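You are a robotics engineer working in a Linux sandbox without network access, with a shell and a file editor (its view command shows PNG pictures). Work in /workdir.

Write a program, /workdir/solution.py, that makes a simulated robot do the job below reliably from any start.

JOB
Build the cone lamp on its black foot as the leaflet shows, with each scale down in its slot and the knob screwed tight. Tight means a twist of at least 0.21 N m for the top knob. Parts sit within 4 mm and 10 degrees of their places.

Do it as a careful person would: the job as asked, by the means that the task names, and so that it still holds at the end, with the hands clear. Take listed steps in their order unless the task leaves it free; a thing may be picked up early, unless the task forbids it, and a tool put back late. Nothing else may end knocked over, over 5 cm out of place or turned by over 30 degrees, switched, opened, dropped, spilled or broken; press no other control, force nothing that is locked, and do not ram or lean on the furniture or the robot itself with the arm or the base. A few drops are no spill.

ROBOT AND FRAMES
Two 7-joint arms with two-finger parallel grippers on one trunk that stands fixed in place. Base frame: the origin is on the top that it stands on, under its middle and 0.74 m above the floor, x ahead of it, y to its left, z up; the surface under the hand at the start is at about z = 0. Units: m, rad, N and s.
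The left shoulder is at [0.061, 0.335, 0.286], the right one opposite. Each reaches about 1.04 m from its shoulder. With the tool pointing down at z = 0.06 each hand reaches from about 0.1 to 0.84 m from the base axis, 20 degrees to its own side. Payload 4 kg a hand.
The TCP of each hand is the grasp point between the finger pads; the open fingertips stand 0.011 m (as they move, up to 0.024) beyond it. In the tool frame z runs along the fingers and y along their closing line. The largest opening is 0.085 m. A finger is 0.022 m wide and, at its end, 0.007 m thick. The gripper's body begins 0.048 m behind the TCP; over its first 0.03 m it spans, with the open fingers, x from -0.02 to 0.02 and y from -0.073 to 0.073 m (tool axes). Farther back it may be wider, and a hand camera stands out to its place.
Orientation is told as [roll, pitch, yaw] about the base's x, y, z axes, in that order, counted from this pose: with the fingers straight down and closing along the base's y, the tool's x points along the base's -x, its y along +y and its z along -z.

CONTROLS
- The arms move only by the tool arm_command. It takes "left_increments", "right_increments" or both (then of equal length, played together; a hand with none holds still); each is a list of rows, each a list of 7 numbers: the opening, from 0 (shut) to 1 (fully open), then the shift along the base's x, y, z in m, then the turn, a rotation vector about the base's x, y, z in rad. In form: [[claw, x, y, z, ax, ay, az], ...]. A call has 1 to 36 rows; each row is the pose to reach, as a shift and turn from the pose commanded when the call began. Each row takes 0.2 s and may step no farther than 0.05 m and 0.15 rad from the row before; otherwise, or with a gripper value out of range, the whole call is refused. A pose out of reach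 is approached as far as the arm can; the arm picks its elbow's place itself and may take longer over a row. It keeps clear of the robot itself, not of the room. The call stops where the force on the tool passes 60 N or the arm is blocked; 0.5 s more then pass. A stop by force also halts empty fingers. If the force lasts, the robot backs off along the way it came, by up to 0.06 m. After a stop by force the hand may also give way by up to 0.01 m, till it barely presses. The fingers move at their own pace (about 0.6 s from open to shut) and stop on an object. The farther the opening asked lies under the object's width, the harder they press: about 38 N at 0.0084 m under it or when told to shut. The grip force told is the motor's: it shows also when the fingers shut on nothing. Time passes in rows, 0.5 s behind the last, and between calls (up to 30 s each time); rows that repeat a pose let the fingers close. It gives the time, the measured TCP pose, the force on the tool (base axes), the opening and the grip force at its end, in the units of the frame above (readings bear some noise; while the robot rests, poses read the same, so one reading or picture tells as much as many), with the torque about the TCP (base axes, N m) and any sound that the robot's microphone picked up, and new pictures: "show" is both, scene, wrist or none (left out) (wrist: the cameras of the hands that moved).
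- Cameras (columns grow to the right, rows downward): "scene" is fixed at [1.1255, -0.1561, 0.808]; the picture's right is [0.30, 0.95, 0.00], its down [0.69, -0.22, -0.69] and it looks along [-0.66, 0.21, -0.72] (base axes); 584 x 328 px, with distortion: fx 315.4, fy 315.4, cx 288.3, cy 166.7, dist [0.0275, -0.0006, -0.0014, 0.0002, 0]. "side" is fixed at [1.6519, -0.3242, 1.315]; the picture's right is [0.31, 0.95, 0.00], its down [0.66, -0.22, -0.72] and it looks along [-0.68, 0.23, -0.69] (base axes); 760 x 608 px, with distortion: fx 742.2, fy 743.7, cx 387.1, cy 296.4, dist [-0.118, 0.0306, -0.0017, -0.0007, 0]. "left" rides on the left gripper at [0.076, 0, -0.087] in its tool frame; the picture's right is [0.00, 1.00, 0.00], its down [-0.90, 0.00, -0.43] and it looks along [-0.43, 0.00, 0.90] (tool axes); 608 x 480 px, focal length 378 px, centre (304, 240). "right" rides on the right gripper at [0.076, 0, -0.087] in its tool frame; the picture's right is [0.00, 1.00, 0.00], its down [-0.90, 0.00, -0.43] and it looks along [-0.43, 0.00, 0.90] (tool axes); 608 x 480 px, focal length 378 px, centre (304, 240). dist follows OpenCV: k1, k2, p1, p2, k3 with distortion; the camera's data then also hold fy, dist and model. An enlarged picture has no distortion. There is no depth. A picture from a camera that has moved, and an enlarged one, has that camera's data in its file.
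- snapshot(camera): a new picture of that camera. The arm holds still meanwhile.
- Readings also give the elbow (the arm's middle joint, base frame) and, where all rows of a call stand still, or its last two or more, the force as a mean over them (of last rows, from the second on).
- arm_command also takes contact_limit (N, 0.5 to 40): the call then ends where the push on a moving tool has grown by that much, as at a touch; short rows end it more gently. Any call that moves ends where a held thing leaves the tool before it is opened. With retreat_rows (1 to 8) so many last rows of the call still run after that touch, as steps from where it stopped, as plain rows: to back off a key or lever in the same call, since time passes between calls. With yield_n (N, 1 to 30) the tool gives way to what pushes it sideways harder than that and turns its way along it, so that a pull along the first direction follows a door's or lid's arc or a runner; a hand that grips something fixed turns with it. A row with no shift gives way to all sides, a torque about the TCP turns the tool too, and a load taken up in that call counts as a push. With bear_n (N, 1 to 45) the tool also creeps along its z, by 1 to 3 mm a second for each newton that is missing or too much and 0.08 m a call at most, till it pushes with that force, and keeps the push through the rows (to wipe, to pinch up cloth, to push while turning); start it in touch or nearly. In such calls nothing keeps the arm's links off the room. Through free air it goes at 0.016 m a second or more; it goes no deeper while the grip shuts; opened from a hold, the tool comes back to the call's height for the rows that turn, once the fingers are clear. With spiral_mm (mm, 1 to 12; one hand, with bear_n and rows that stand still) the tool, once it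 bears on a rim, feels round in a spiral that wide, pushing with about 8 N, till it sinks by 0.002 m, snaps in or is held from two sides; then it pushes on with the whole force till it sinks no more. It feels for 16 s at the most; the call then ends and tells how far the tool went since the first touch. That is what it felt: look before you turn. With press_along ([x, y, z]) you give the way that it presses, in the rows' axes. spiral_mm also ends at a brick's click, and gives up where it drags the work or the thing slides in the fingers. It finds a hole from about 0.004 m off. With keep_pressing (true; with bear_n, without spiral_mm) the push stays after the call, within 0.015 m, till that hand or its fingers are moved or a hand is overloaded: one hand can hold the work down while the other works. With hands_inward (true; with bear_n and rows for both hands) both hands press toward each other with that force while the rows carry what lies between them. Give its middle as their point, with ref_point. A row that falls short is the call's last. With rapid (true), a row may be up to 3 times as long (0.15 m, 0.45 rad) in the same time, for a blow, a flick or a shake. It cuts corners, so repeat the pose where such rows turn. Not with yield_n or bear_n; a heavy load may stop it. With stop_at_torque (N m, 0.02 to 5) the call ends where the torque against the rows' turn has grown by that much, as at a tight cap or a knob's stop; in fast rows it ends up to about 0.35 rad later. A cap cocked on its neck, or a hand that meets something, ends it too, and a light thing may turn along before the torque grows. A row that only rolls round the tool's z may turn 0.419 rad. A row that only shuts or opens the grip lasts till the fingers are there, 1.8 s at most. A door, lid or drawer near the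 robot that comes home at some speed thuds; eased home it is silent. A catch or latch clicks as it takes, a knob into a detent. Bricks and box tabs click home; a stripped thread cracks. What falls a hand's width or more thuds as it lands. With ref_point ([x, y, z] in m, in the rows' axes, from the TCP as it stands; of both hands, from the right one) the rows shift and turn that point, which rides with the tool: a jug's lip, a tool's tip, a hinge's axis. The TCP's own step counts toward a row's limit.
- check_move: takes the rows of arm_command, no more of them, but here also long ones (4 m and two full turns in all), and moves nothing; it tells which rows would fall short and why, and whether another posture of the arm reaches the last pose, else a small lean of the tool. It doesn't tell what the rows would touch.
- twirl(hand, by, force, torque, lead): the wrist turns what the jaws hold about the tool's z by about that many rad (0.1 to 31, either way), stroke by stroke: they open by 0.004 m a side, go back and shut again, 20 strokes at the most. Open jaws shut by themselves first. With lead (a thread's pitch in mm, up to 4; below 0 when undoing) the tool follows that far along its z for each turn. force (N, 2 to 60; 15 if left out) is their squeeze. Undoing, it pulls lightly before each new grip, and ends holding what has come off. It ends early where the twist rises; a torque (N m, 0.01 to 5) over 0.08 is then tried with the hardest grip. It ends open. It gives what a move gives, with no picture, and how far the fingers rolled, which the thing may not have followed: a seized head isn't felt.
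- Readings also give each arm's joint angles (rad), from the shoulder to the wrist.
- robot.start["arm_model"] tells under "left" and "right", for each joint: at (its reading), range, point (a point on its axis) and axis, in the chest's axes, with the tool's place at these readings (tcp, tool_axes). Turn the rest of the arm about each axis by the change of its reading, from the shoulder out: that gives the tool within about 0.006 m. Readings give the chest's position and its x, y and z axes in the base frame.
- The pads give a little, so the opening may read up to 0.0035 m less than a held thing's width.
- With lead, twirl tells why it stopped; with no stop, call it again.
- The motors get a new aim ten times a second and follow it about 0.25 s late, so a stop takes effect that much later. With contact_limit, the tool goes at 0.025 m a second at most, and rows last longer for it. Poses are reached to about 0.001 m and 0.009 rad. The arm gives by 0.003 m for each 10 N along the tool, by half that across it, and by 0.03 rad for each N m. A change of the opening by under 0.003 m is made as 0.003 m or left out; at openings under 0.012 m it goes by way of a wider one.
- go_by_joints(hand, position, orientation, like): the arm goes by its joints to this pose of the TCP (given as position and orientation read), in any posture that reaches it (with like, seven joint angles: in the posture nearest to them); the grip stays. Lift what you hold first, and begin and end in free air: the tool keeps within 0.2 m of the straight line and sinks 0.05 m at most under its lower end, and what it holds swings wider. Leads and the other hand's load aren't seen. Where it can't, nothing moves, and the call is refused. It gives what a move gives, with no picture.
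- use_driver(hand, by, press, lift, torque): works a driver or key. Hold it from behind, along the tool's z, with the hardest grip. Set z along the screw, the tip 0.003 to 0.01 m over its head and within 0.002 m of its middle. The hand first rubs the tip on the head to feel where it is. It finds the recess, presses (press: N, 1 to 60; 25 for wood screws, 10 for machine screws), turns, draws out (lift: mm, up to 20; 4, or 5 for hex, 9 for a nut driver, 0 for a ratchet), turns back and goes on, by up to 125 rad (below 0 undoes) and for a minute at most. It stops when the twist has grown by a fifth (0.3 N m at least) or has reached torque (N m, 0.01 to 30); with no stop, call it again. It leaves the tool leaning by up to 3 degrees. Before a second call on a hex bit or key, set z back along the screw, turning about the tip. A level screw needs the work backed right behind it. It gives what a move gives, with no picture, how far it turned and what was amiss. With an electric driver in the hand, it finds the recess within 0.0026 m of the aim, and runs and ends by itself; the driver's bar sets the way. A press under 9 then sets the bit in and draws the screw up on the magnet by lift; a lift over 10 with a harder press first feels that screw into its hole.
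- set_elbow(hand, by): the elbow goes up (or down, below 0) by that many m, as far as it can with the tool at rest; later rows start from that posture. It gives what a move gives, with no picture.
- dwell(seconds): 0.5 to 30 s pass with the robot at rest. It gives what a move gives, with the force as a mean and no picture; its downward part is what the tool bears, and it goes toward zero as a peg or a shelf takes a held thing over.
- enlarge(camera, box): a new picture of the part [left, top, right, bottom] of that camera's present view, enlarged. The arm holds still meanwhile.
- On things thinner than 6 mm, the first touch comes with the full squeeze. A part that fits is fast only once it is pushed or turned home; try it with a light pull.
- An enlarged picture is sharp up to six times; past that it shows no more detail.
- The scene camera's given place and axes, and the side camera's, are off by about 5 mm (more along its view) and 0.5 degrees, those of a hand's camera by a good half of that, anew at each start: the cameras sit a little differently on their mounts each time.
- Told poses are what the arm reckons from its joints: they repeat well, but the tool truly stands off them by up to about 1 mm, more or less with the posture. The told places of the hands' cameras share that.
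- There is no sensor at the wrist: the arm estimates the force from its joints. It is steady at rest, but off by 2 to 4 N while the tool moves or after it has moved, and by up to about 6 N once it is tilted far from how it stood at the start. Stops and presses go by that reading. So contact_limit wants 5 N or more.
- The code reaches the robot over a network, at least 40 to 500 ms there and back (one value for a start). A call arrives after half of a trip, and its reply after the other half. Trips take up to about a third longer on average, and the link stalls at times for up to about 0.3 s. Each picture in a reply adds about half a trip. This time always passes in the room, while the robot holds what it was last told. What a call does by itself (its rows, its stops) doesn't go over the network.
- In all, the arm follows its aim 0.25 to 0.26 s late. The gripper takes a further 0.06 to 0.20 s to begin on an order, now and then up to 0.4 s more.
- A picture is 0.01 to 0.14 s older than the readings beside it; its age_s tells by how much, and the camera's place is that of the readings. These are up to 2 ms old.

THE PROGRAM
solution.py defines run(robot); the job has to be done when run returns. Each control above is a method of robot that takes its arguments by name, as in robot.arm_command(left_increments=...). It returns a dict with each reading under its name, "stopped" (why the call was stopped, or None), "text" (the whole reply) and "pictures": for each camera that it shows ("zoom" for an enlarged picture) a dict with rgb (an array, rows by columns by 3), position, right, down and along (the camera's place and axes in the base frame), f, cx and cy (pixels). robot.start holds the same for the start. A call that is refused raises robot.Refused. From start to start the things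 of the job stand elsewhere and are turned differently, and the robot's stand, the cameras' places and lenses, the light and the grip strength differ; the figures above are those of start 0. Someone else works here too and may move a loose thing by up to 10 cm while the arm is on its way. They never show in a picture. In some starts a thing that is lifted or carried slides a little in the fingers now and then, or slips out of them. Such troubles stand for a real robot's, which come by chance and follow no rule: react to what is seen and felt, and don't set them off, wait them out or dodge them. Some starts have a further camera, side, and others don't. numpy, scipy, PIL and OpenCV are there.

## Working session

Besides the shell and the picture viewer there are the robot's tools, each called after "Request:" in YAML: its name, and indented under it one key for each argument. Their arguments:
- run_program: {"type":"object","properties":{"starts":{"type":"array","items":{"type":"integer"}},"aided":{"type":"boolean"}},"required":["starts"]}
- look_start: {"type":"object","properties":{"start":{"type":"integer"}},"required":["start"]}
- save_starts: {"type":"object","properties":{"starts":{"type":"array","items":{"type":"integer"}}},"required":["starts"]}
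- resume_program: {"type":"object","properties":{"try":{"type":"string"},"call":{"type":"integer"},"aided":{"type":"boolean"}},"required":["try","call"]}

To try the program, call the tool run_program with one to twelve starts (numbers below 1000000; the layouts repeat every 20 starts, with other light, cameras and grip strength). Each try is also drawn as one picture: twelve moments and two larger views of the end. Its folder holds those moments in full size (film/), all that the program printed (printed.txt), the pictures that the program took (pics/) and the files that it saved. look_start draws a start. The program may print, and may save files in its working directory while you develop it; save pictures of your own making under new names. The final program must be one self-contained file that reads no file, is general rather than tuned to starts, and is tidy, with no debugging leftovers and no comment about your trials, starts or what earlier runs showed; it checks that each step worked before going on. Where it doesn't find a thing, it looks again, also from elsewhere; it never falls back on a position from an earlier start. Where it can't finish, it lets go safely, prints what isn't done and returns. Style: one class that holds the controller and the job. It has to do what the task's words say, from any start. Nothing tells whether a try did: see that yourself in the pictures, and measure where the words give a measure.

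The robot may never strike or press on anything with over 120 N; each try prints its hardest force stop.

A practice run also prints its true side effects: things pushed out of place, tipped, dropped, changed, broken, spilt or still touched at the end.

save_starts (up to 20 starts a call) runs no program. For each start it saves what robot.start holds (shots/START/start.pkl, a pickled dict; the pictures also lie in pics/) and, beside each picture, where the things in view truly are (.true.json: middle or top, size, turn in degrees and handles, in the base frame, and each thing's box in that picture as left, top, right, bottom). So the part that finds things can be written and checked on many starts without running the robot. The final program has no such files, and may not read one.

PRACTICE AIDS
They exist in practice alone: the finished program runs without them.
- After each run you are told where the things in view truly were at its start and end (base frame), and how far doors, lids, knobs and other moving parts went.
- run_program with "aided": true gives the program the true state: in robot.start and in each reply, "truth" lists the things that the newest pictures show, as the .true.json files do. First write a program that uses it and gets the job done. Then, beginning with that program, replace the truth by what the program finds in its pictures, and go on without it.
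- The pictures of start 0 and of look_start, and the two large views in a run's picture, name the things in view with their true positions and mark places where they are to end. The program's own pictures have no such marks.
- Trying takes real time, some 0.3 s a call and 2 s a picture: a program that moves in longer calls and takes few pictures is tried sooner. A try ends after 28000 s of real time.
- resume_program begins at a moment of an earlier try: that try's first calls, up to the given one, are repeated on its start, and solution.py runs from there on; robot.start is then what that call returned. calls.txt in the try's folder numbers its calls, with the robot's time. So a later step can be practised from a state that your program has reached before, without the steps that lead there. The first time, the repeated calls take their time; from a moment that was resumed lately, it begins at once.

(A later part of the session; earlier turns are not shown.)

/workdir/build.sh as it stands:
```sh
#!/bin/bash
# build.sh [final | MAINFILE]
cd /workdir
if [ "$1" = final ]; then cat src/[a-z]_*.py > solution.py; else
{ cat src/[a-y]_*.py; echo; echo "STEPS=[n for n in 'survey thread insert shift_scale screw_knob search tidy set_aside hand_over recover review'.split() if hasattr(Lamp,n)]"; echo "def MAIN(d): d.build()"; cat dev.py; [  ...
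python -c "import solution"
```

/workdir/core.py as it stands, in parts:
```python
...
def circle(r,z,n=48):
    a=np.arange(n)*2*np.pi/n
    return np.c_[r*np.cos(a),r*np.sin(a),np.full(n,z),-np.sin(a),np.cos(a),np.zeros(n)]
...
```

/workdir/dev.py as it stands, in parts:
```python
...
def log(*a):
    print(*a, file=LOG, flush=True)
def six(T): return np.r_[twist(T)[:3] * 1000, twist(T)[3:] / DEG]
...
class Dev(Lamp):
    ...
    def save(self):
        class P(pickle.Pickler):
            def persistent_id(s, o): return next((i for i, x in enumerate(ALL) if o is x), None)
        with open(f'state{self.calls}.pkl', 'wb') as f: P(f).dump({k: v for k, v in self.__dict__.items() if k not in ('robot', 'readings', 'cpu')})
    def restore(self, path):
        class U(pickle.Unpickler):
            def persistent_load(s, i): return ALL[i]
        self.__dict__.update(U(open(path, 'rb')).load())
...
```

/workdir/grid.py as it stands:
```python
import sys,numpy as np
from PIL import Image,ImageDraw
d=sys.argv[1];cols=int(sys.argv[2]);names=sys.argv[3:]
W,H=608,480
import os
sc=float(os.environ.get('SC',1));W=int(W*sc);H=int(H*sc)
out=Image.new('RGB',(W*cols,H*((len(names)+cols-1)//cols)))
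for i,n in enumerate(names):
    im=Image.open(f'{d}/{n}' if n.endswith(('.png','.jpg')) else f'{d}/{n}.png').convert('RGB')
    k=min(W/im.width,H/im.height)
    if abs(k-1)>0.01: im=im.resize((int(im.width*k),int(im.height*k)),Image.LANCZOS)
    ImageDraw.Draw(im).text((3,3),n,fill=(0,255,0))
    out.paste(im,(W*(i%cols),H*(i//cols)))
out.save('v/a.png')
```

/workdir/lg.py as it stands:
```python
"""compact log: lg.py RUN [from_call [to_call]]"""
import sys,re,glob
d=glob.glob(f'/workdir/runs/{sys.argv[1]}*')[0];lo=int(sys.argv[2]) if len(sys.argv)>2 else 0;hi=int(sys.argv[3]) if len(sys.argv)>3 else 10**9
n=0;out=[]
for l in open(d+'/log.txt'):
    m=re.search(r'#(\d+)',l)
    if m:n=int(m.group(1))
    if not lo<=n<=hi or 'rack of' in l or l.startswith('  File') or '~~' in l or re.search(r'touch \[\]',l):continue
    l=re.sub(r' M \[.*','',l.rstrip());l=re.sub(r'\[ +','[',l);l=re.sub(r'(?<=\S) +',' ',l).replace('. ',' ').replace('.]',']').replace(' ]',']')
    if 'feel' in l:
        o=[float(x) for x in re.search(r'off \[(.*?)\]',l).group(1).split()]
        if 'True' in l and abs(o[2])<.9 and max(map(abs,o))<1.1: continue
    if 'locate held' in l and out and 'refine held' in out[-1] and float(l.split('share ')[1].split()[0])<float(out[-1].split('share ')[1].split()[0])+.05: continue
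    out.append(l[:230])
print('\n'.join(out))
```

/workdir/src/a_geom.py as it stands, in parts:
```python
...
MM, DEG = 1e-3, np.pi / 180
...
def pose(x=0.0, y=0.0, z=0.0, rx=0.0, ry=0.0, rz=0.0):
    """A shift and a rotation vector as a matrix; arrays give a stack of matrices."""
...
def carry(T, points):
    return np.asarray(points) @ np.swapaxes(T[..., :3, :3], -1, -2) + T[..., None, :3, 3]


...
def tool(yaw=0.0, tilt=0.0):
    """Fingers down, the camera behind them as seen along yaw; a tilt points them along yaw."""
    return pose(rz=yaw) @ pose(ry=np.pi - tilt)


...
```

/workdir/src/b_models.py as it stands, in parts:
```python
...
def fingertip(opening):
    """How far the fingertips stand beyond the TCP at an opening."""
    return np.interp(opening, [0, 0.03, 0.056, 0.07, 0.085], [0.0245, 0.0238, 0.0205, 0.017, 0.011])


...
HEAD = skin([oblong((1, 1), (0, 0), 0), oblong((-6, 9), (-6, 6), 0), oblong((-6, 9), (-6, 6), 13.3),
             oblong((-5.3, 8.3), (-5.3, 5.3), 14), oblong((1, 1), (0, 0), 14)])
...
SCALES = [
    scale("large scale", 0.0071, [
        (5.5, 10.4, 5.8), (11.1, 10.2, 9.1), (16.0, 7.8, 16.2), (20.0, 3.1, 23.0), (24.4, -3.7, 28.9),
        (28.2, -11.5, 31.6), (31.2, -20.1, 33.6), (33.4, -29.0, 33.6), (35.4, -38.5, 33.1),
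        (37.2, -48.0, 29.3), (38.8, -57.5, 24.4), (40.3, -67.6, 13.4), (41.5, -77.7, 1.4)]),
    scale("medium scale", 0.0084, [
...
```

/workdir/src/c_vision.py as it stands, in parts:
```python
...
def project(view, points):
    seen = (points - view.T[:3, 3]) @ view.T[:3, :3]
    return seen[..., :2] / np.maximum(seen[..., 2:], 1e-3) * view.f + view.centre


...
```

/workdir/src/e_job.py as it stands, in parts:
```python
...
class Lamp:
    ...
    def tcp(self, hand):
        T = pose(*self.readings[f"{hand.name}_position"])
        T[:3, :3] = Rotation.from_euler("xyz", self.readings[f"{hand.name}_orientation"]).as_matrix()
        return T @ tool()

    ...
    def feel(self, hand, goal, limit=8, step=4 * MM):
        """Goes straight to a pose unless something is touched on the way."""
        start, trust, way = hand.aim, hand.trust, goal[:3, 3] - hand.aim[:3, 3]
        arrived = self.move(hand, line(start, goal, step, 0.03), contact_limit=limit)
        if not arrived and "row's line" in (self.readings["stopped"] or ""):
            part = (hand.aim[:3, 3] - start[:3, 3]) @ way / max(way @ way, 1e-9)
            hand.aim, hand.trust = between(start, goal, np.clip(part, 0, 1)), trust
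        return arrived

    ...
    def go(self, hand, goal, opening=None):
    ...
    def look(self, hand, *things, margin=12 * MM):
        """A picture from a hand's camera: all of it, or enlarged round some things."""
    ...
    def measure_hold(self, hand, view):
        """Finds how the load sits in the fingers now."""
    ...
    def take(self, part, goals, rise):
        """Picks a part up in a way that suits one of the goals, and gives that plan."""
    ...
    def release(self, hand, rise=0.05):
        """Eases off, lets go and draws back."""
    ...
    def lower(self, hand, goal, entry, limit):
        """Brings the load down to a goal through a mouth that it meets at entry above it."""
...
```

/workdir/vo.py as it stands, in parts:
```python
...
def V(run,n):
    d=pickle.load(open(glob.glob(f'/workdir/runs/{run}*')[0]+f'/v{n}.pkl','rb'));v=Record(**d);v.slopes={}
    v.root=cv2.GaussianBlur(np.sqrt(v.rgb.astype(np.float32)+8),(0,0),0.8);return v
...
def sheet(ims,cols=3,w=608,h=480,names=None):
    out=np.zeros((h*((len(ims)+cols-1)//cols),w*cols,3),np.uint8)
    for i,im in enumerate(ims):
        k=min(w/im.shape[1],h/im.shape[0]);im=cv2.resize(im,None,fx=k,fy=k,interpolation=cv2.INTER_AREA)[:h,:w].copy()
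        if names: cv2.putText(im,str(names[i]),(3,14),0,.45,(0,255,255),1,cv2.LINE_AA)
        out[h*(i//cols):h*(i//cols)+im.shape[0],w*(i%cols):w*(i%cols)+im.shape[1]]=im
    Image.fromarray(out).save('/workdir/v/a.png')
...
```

```bash
cd /workdir; python lg.py 017 | grep -v twirl; grep twirl runs/017*/log.txt | cut -c1-600
```

```text
insert medium scale #390 t=717 cpu=0
   plan medium scale at [154.3 170.7 101] yaw 135.1 lean 0.0: left cost 3.4 tool lean 5 lift [0 0 45] posture [-0 0.6 2.9] -> [-0 1.2 2.7]
    locate medium scale v57 [0.5 -0.3 0.9 0.1 -1.3 0] share 0.78 n 110
    grip True w 12.0 f 32.1 F [0.2 1.2 -1]
    locate medium ring v58 [0.6 -0.2 0.3 -0 -0.1 0.4] share 0.56 n 68
    refine held v58 [0.8 -0.2 0.6 -0.4 -1.1 0.3] share 0.35 n 106
    locate held v58 [2.5 0.3 -2.4 -0 -6.4 -0.1] share 0.80 n 107
    feel #407 False off [-0.4 -0.5 3.8] F [-0.1 -1.1 -0.5]
    feel #412 False off [-0.4 0.1 3.8] F [-0.7 -1 0.4]
    locate medium ring v59 [-0 -0.2 -0 -0 0.1 0.4] share 0.51 n 201
    refine medium scale v59 [0.4 0 0.8 0.1 -0.4 -0.1] share 0.79 n 112
thread small ring #418 t=767 cpu=1
   plan small ring at [544 147 10.3] yaw 102.0 lean 0.7: left cost 0.0 tool lean 1 lift [0 0 45] posture [-0 0.8 2.1] -> [0 1.2 0]
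    locate small ring v60 [-0.8 -0.5 0.2 -0.4 -0 -0] share 0.82 n 204
    grip True w 56.0 f 29.9 F [0.1 0.8 -1.2]
    refine held v61 [-0.7 0.4 0.7 0.3 -0.1 0.1] share 0.62 n 190
    feel #434 True off [-0.2 -0.6 3.2] F [-0.6 0.5 4.6]
insert small scale #438 t=802 cpu=2
   plan small scale at [342.9 123.3 101] yaw -44.9 lean 0.0: left cost 0.1 tool lean 0 lift [0 0 45] posture [0 0.7 0.1] -> [0 1.3 0]
    locate small scale v62 [0.2 0.6 0.5 0.1 -0.8 -0.2] share 0.74 n 104
    grip True w 12.0 f 34.3 F [-0.5 1 0.5]
    locate small ring v63 [-0.1 -0.1 0.3 -0 -0 -0] share 0.65 n 44
    refine held v63 [0 -0.2 0.5 -0.3 -2 0.3] share 0.35 n 98
    locate held v63 [1.1 -0.3 -1.7 -0.9 -6.4 0.1] share 0.75 n 97
    feel #453 True off [0.1 0 3.9] F [-0.8 0.8 6.4]
    locate small ring v64 [-0 0.2 0.7 -0.1 -0.1 -0.1] share 0.76 n 192
    refine small scale v64 [0.3 0 -0.4 -0.1 -0.7 0.2] share 0.77 n 105
insert small scale #459 t=834 cpu=2
   plan small scale at [413.4 194.2 101] yaw -44.9 lean 0.0: left cost 0.2 tool lean 0 lift [0 0 45] posture [0 0.7 0.4] -> [0 1.2 -2]
    locate small scale v65 [0.4 0.6 0.4 0.1 -0.8 -0.1] share 0.75 n 103
    grip True w 12.0 f 33.8 F [-0.6 1.5 -1.4]
    locate small ring v66 [-0.1 -0.1 0.1 -0 0 -1.7] share 0.76 n 46
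    refine held v66 [0.1 0.1 -0.2 0.2 -2.2 -0.1] share 0.33 n 99
    locate held v66 [2.9 0.2 -1.6 0.1 -6.2 -0.7] share 0.66 n 100
    feel #473 True off [0.9 0.4 2.6] F [-0.5 3.7 4.6]
    feel #474 True off [0.8 0.6 5] F [0.2 3.3 7.9]
    feel #475 False off [1.1 0.4 9.4] F [0.2 3.2 -1.2]
    feel #476 True off [0.2 -0.3 4] F [1.1 1 -2.3]
    feel #478 True off [-0.3 -0.3 4.1] F [1.3 1.9 -1]
    feel #479 True off [0.4 0.8 4] F [2.3 3 -0.7]
    feel #480 True off [0.8 0.7 4.6] F [2.2 3.6 -0.5]
    feel #481 True off [-0 -0.7 3.5] F [0.3 0.3 -2.1]
    feel #483 True off [0.4 -0.2 4.1] F [-0.4 0.8 1.6]
    feel #484 True off [0.1 -1.3 6.5] F [-1.1 0.1 5.4]
    feel #485 False off [-0.1 -1.3 12.1] F [-0.5 0.5 0.5]
    feel #486 True off [0.2 -0 6.5] F [0.5 0.3 -1.8]
    feel #488 True off [0.6 -0.3 5.3] F [-0.5 0.3 -1]
    feel #489 True off [0.5 0.3 5.3] F [0.4 0.2 -1.2]
    feel #490 True off [0.3 0.6 5.4] F [1.1 3 -0.8]
    feel #491 True off [-0.2 -0.8 5] F [0 0.4 -2.4]
    feel #493 True off [0 0.1 4.8] F [0.8 -0.5 -1.9]
    feel #494 True off [0.6 0.3 4.9] F [1.8 0.8 -1.5]
    feel #495 True off [0.6 0.4 5.5] F [1.9 2.4 0.4]
    feel #496 True off [-0.3 -0.2 4.9] F [0.5 -0.2 -1.4]
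    feel #498 True off [0.2 -0.4 4.4] F [0.2 -1.1 -2.1]
    feel #499 True off [0.5 0.4 4.1] F [0.5 -0.1 -2.6]
    feel #500 True off [0.6 0.4 5] F [0.6 1.8 -1.3]
    feel #501 True off [0.1 -0.6 4.2] F [0 -0.4 -3.6]
    feel #503 True off [0.4 -0.2 4.2] F [0.2 -0.2 -0.3]
    feel #504 True off [0.8 -0.7 6.5] F [0.6 -1.5 3.1]
    feel #505 False off [0.6 -0.4 11.6] F [0.1 -0.2 -1.7]
    feel #506 True off [0.3 -0.2 6] F [0 0.2 -2.8]
    feel #508 True off [0 0.1 5.7] F [0.2 -1 -1.4]
    feel #509 True off [0.7 -0 5.7] F [0.7 -1 -2]
    feel #510 True off [0.8 0.6 5.6] F [0.9 1.4 -0.7]
    feel #511 True off [-0.1 0.1 5.9] F [-0.2 -0.4 -2]
    feel #513 True off [0.2 0.1 4.7] F [0.5 -0.9 -1]
    feel #514 True off [0.3 0.3 5.1] F [0.9 -0.7 -0.7]
    feel #515 True off [0.3 0.5 5.2] F [1.4 1.8 0]
    feel #516 True off [-0.1 -0.3 4.4] F [0.2 0.1 -2]
Traceback (most recent call last):
RuntimeError: the small scale doesn't go in

end #516 t=922 cpu=3
```

```bash
cd /workdir && python - <<'EOF'
from vo import *
ims=[np.array(Image.open(f'runs/017_start0/v{n}.jpg')) for n in (61,63,64,66)]
v=V('017',66);ims.append((255*(v.rgb/255.)**(1/1.5)).astype(np.uint8))
ims.append(np.array(Image.open(sorted(glob.glob('runs/017_start0/film/*'))[-1]).convert('RGB')))
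sheet(ims,3,names=[61,63,64,66,66,'end'])
EOF
```

```text
(no output)
```

View /workdir/v/a.png

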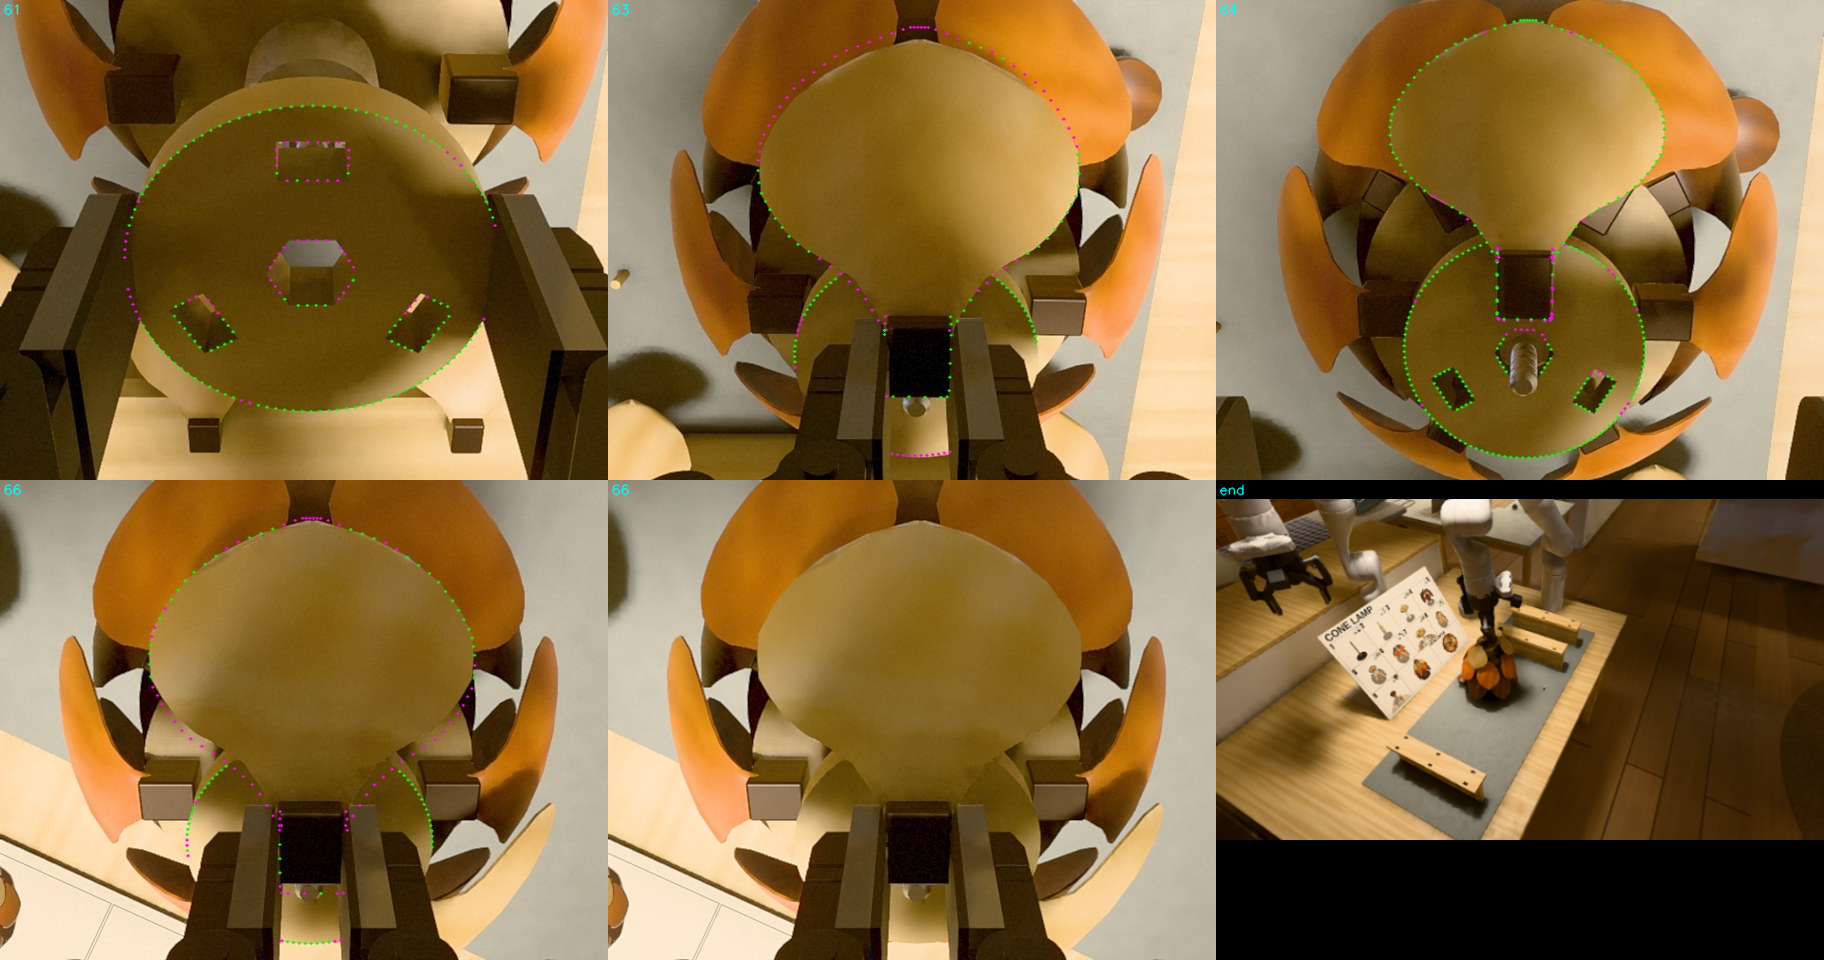

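```bash
cd /workdir && sed -i 's/between(start, goal, np.clip(part, 0, 1)), trust/between(start, goal, part), trust/' src/e_job.py && cat > x1.py <<'EOF'
def MAIN(d):
    d.restore('/workdir/runs/015_start0/state97.pkl')
    L,R=d.hands
    d.go(L,pose(.45,.13,.30)@tool(90*DEG,-90*DEG));d.park=lambda h:None
    near=sorted(d.scales[0],key=lambda s:norm(s.T[:2,3]-R.shoulder[:2]))
    for k,(x,z) in enumerate([(-4,1.6),(-7,1.6),(-4,4.),(-6,3.)]):
        s=near[k];home=s.T;rack=s.seat
        SCALES[0].grips=[(pose(x*MM,0,z*MM)@tool(np.pi)@pose(z=-fingertip(12*MM)),0)]
        log('GRIP',x,z)
        d.take(s,np.array([home]),.02);home=s.T@pose(z=-.045);h0=R.hold.copy()
        d.go(R,pose(.45,-.05,.395)@tool(np.pi))
        v=d.look(R,s);d.measure_hold(R,v);log('hold',six(inv(h0)@R.hold))
        v=d.look(L,Record(T=s.T,shape=HEAD),margin=.02);Image.fromarray(v.rgb).save(f'side{k}.png')
        im=(255*(v.rgb/255.)**(1/1.5)).astype(np.uint8)
        for u in project(v,carry(s.T,np.array([[-3,5,-8.3],[3,5,-8.3],[-3,5,0],[3,5,0],[9,6,0],[-6,6,0],[9,6,14]])*MM)): cv2.circle(im,tuple(u.astype(int).tolist()),2,(0,255,0),-1)
        for u in project(v,carry(d.tcp(R)@h0,np.array([[-3,5,-8.3],[3,5,-8.3],[9,6,0],[9,6,14]])*MM)): cv2.circle(im,tuple(u.astype(int).tolist()),2,(255,0,255),-1)
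        for u in project(v,carry(d.tcp(R),np.array([[-11,y,fingertip(.012)/MM] for y in(13,-13)]+[[11,y,fingertip(.012)/MM] for y in(13,-13)])*MM)): cv2.circle(im,tuple(u.astype(int).tolist()),2,(0,200,255),-1)
        Image.fromarray(im).save(f'mark{k}.png')
        d.go(R,home@pose(z=.02)@inv(R.hold));d.lower(R,home,.0095,15);d.release(R);s.T,s.seat=home,rack
EOF
./build.sh x1.py
```

```text
(no output)
```

Request:
resume_program:
  try: "015_start0"
  call: 97

```text
start 0: the program ran to its end; ended at 396 s after 119 calls; force stops 0; side effects: lamp large is still touched; picture: runs/018_start0/film.png
truly, at the start (base frame, m): light sleeve middle [0.453, 0.088, 0.052], turned -139.0 degrees; large lamp ring middle [0.622, -0.077, 0.029], turned 141.0 degrees; large veneer scale middle [0.743, -0.135, 0.069], turned 135.0 degrees; large veneer scale middle [0.673, -0.206, 0.069], turned 135.0 degrees; large veneer scale middle [0.602, -0.277, 0.069], turned 135.0 degrees; large veneer scale middle [0.791, -0.183, 0.069], turned -45.0 degrees; large veneer scale middle [0.72, -0.253, 0.069], turned -45.0 degrees; large veneer scale middle [0.65, -0.324, 0.069], turned -45.0 degrees; medium lamp ring middle [0.482, -0.194, 0.027], turned -125.0 degrees; medium veneer scale middle [0.28, 0.328, 0.078], turned 135.0 degrees; medium veneer scale middle [0.209, 0.258, 0.078], turned 135.0 degrees; medium veneer scale middle [0.138, 0.187, 0.078], turned 135.0 degrees; medium veneer scale middle [0.335, 0.273, 0.078], turned -45.0 degrees; medium veneer scale middle [0.265, 0.202, 0.078], turned -45.0 degrees; medium veneer scale middle [0.194, 0.131, 0.078], turned -45.0 degrees; small lamp ring middle [0.545, 0.146, 0.014], turned -18.0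 degrees
truly, at the end (base frame, m): light sleeve middle [0.437, -0.028, 0.072], turned -139.0 degrees; large lamp ring middle [0.437, -0.028, 0.134], turned 135.0 degrees; large veneer scale middle [0.743, -0.135, 0.069], turned 135.0 degrees; large veneer scale middle [0.666, -0.201, 0.088], turned 135.0 degrees; large veneer scale middle [0.601, -0.276, 0.069], turned 135.0 degrees; large veneer scale middle [0.79, -0.183, 0.069], turned -45.0 degrees; large veneer scale middle [0.72, -0.254, 0.069], turned -45.0 degrees; large veneer scale middle [0.649, -0.324, 0.069], turned -45.0 degrees; medium lamp ring middle [0.481, -0.194, 0.027], turned -125.0 degrees; medium veneer scale middle [0.28, 0.328, 0.078], turned 135.0 degrees; medium veneer scale middle [0.209, 0.258, 0.078], turned 135.0 degrees; medium veneer scale middle [0.138, 0.187, 0.078], turned 135.0 degrees; medium veneer scale middle [0.335, 0.273, 0.078], turned -45.0 degrees; medium veneer scale middle [0.264, 0.202, 0.078], turned -45.0 degrees; medium veneer scale middle [0.193, 0.132, 0.078], turned -45.0 degrees; small lamp ring middle [0.545, 0.146, 0.014], turned -18.0 degrees
EXC RuntimeError: the large scale doesn't go in
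```

```bash
cd /workdir; python lg.py 018 | grep -v plan; python grid.py runs/018_start0 2 mark0 mark1 mark2 mark3
```

```text
GRIP -4 1.6
    locate large scale v20 [0.2 -0.1 0.7 0 -0.1 -0.2] share 0.78 n 118
    grip True w 12.0 f 30.4 F [2.6 -0.9 1.6]
    refine held v21 [0.5 -0.6 -0.3 -0 -0.4 -0] share 0.22 n 114
    locate held v21 [0.7 -0.6 -2.2 0 -6.2 -0.1] share 0.72 n 114
hold [-0.2 0.6 1.7 0 6.2 0.1]
    feel #118 False off [0.4 -0.1 4.4] F [0.2 0.4 1.8]
    feel #121 True off [0.5 -0.6 4.4] F [-1.1 -0.5 7.6]
    feel #122 True off [-0.3 0.3 6.9] F [-2.7 -0.8 12.3]
    feel #123 False off [-0.1 0.5 12.4] F [1 -0.2 1.3]
    feel #126 True off [0.3 -0.3 3.3] F [-0.2 -2.1 5.9]
    feel #127 True off [1.1 -1.3 5.8] F [0 -2.6 10.1]
    feel #128 True off [0.8 -1.8 3.6] F [-1.3 -3.5 8.8]
    feel #129 True off [0.9 -1.8 0] F [1.5 -3.3 2.2]
GRIP -7 1.6
    locate large scale v23 [0.3 0.3 0.6 0.1 0.2 0] share 0.67 n 118
    grip True w 12.0 f 34.5 F [0.4 -0.8 1.6]
    refine held v24 [0.4 -0.4 -0.1 -0 0 0] share 0.70 n 115
hold [0.4 0.4 0.1 -0 -0 -0]
    feel #152 True off [0.2 -0.4 2.6] F [-0.6 -1 5]
GRIP -4 4.0
    locate large scale v26 [-0.3 0.2 0.6 -0.1 -0.2 -0.3] share 0.73 n 118
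    grip True w 12.0 f 34.7 F [2.8 -1.4 1.7]
    refine held v27 [0 0.1 -0.2 0.1 -0.9 -0.3] share 0.26 n 117
    locate held v27 [1.2 -0.6 -2 -0.5 -5.7 0.2] share 0.75 n 114
hold [0.2 0.5 1.5 -0.5 5.7 -0.1]
    feel #175 False off [-0.1 0 4.6] F [-0.6 -0.4 1.8]
    feel #178 True off [0.4 -0.7 4.6] F [-1.4 -0.8 6.2]
    feel #179 True off [-0.3 0.5 7.1] F [-3.4 -0.9 10.2]
    feel #180 False off [0 0.4 12.6] F [-5.2 -0.7 16.6]
    feel #181 True off [-0.1 0.3 -2.4] F [-4.3 -0.4 13.9]
    feel #183 True off [1.9 -0.6 2.6] F [-4.4 -1 18.6]
    feel #184 True off [2.8 -1.6 5] F [-2.9 -2.3 21.2]
    feel #185 False off [3.3 -2.8 9.1] F [-4.9 -3.1 26.7]
    feel #186 False off [-0.2 0.3 -14.1] F [2.3 -0.8 9.1]
    feel #188 True off [-1.3 0.9 0.1] F [0.5 -0.6 5.1]
    feel #189 True off [-1.7 0.3 2.6] F [-1.4 -1.7 7.9]
    feel #190 False off [-1.3 0.5 7.6] F [0.6 -0.2 0.9]
    feel #191 True off [-1.4 0.6 0.3] F [0.8 0.6 -0.6]
    feel #193 True off [-1.2 0.9 -0.2] F [0.2 0.3 0.9]
    feel #194 True off [-0.3 1.6 2.3] F [0.1 1.4 3.8]
    feel #195 False off [-0.5 0.7 8] F [0.4 0.2 1.5]
    feel #199 True off [-1.1 0.3 2.4] F [-1 -0.3 4.6]
    feel #200 False off [-1 0.3 7.9] F [-0.3 0 2.1]
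    feel #201 True off [-1.1 0.2 -0.4] F [-0.5 -0.2 -1.1]
    feel #204 True off [-0.3 -0.1 2.3] F [1.8 -0.7 2.9]
    feel #205 False off [-0.3 -0.2 7.8] F [0.2 -0.9 1]
    feel #209 True off [0.2 0.7 2.2] F [-1.4 0.5 3.7]
    feel #210 False off [-0.1 0.2 7.7] F [-1.2 -0.2 1.4]
    feel #214 True off [-0.1 -1.2 2.3] F [0.2 -1.5 4.3]
    feel #215 False off [0.2 -0.6 7.8] F [0 0 1.2]
Traceback (most recent call last):
RuntimeError: the large scale doesn't go in

end #216 t=396 cpu=3Traceback (most recent call last):
  File "/workdir/grid.py", line 9, in <module>
    im=Image.open(f'{d}/{n}' if n.endswith(('.png','.jpg')) else f'{d}/{n}.png').convert('RGB')
       ~~~~~~~~~~^^^^^^^^^^^^^^^^^^^^^^^^^^^^^^^^^^^^^^^^^^^^^^^^^^^^^^^^^^^^^^^
    fp = builtins.open(filename, "rb")
FileNotFoundError: [Errno 2] No such file or directory: 'runs/018_start0/mark3.png'
```

View /workdir/v/a.png

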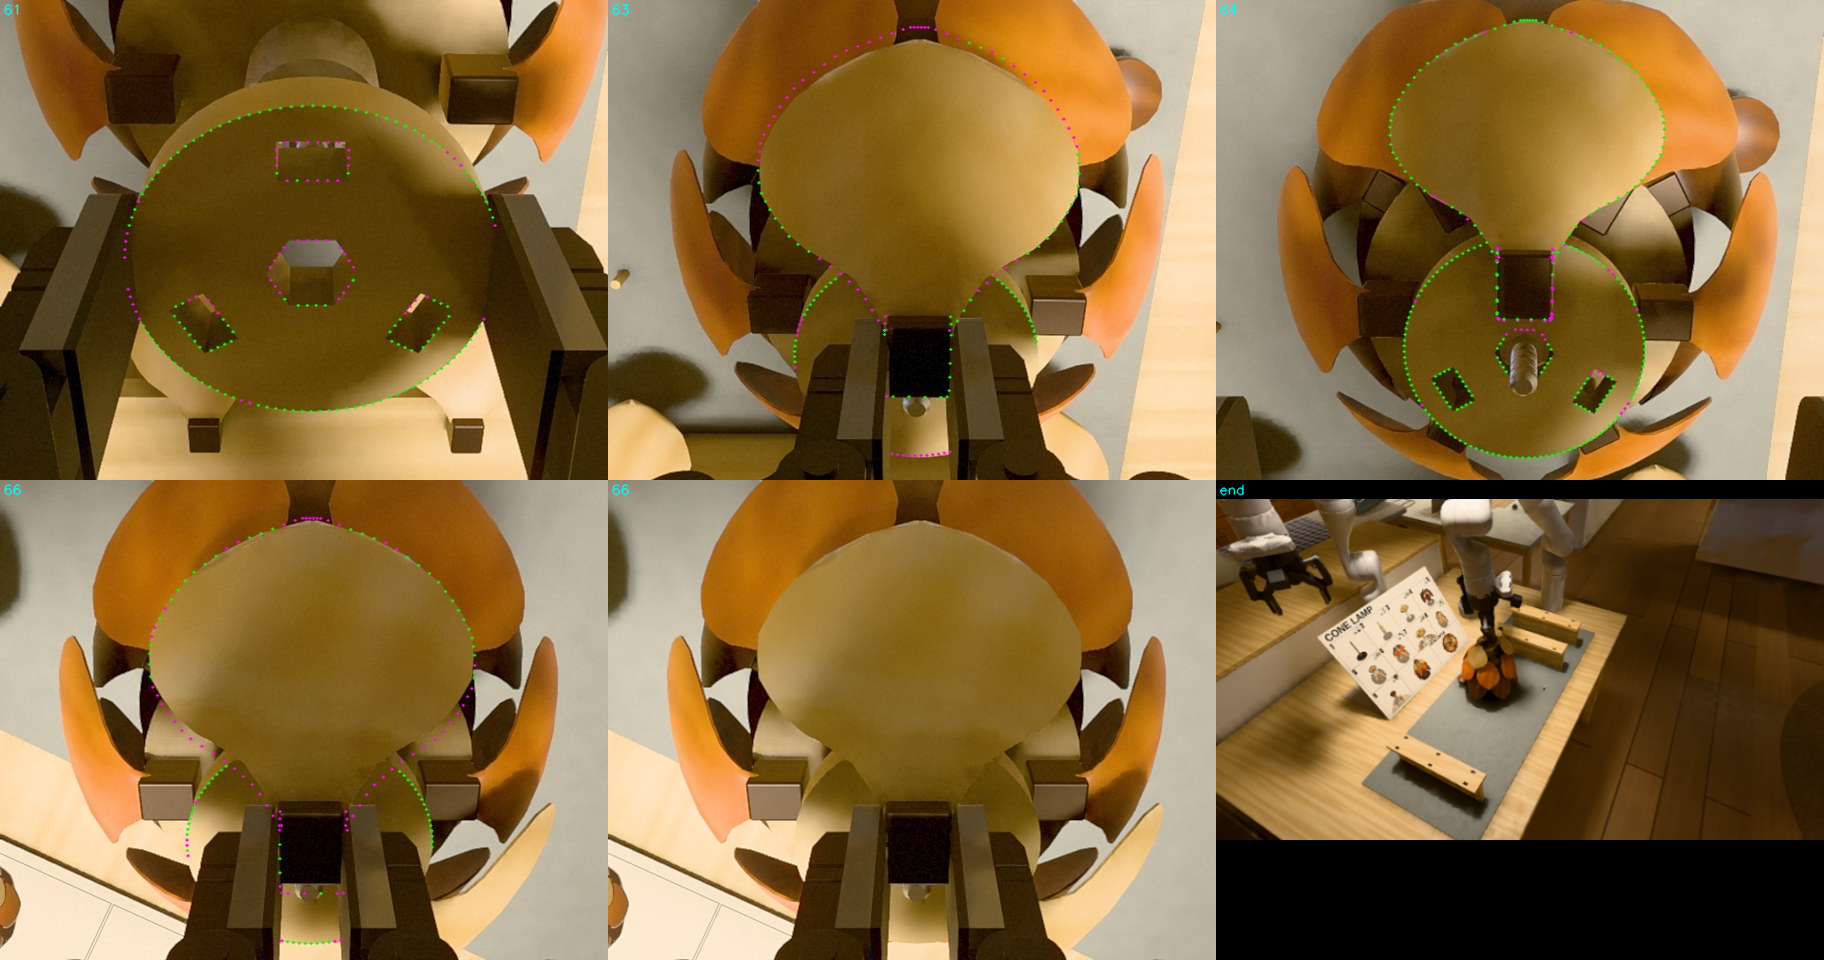

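```bash
cd /workdir; python grid.py runs/018_start0 3 mark0 mark1 mark2
```

```text
(no output)
```

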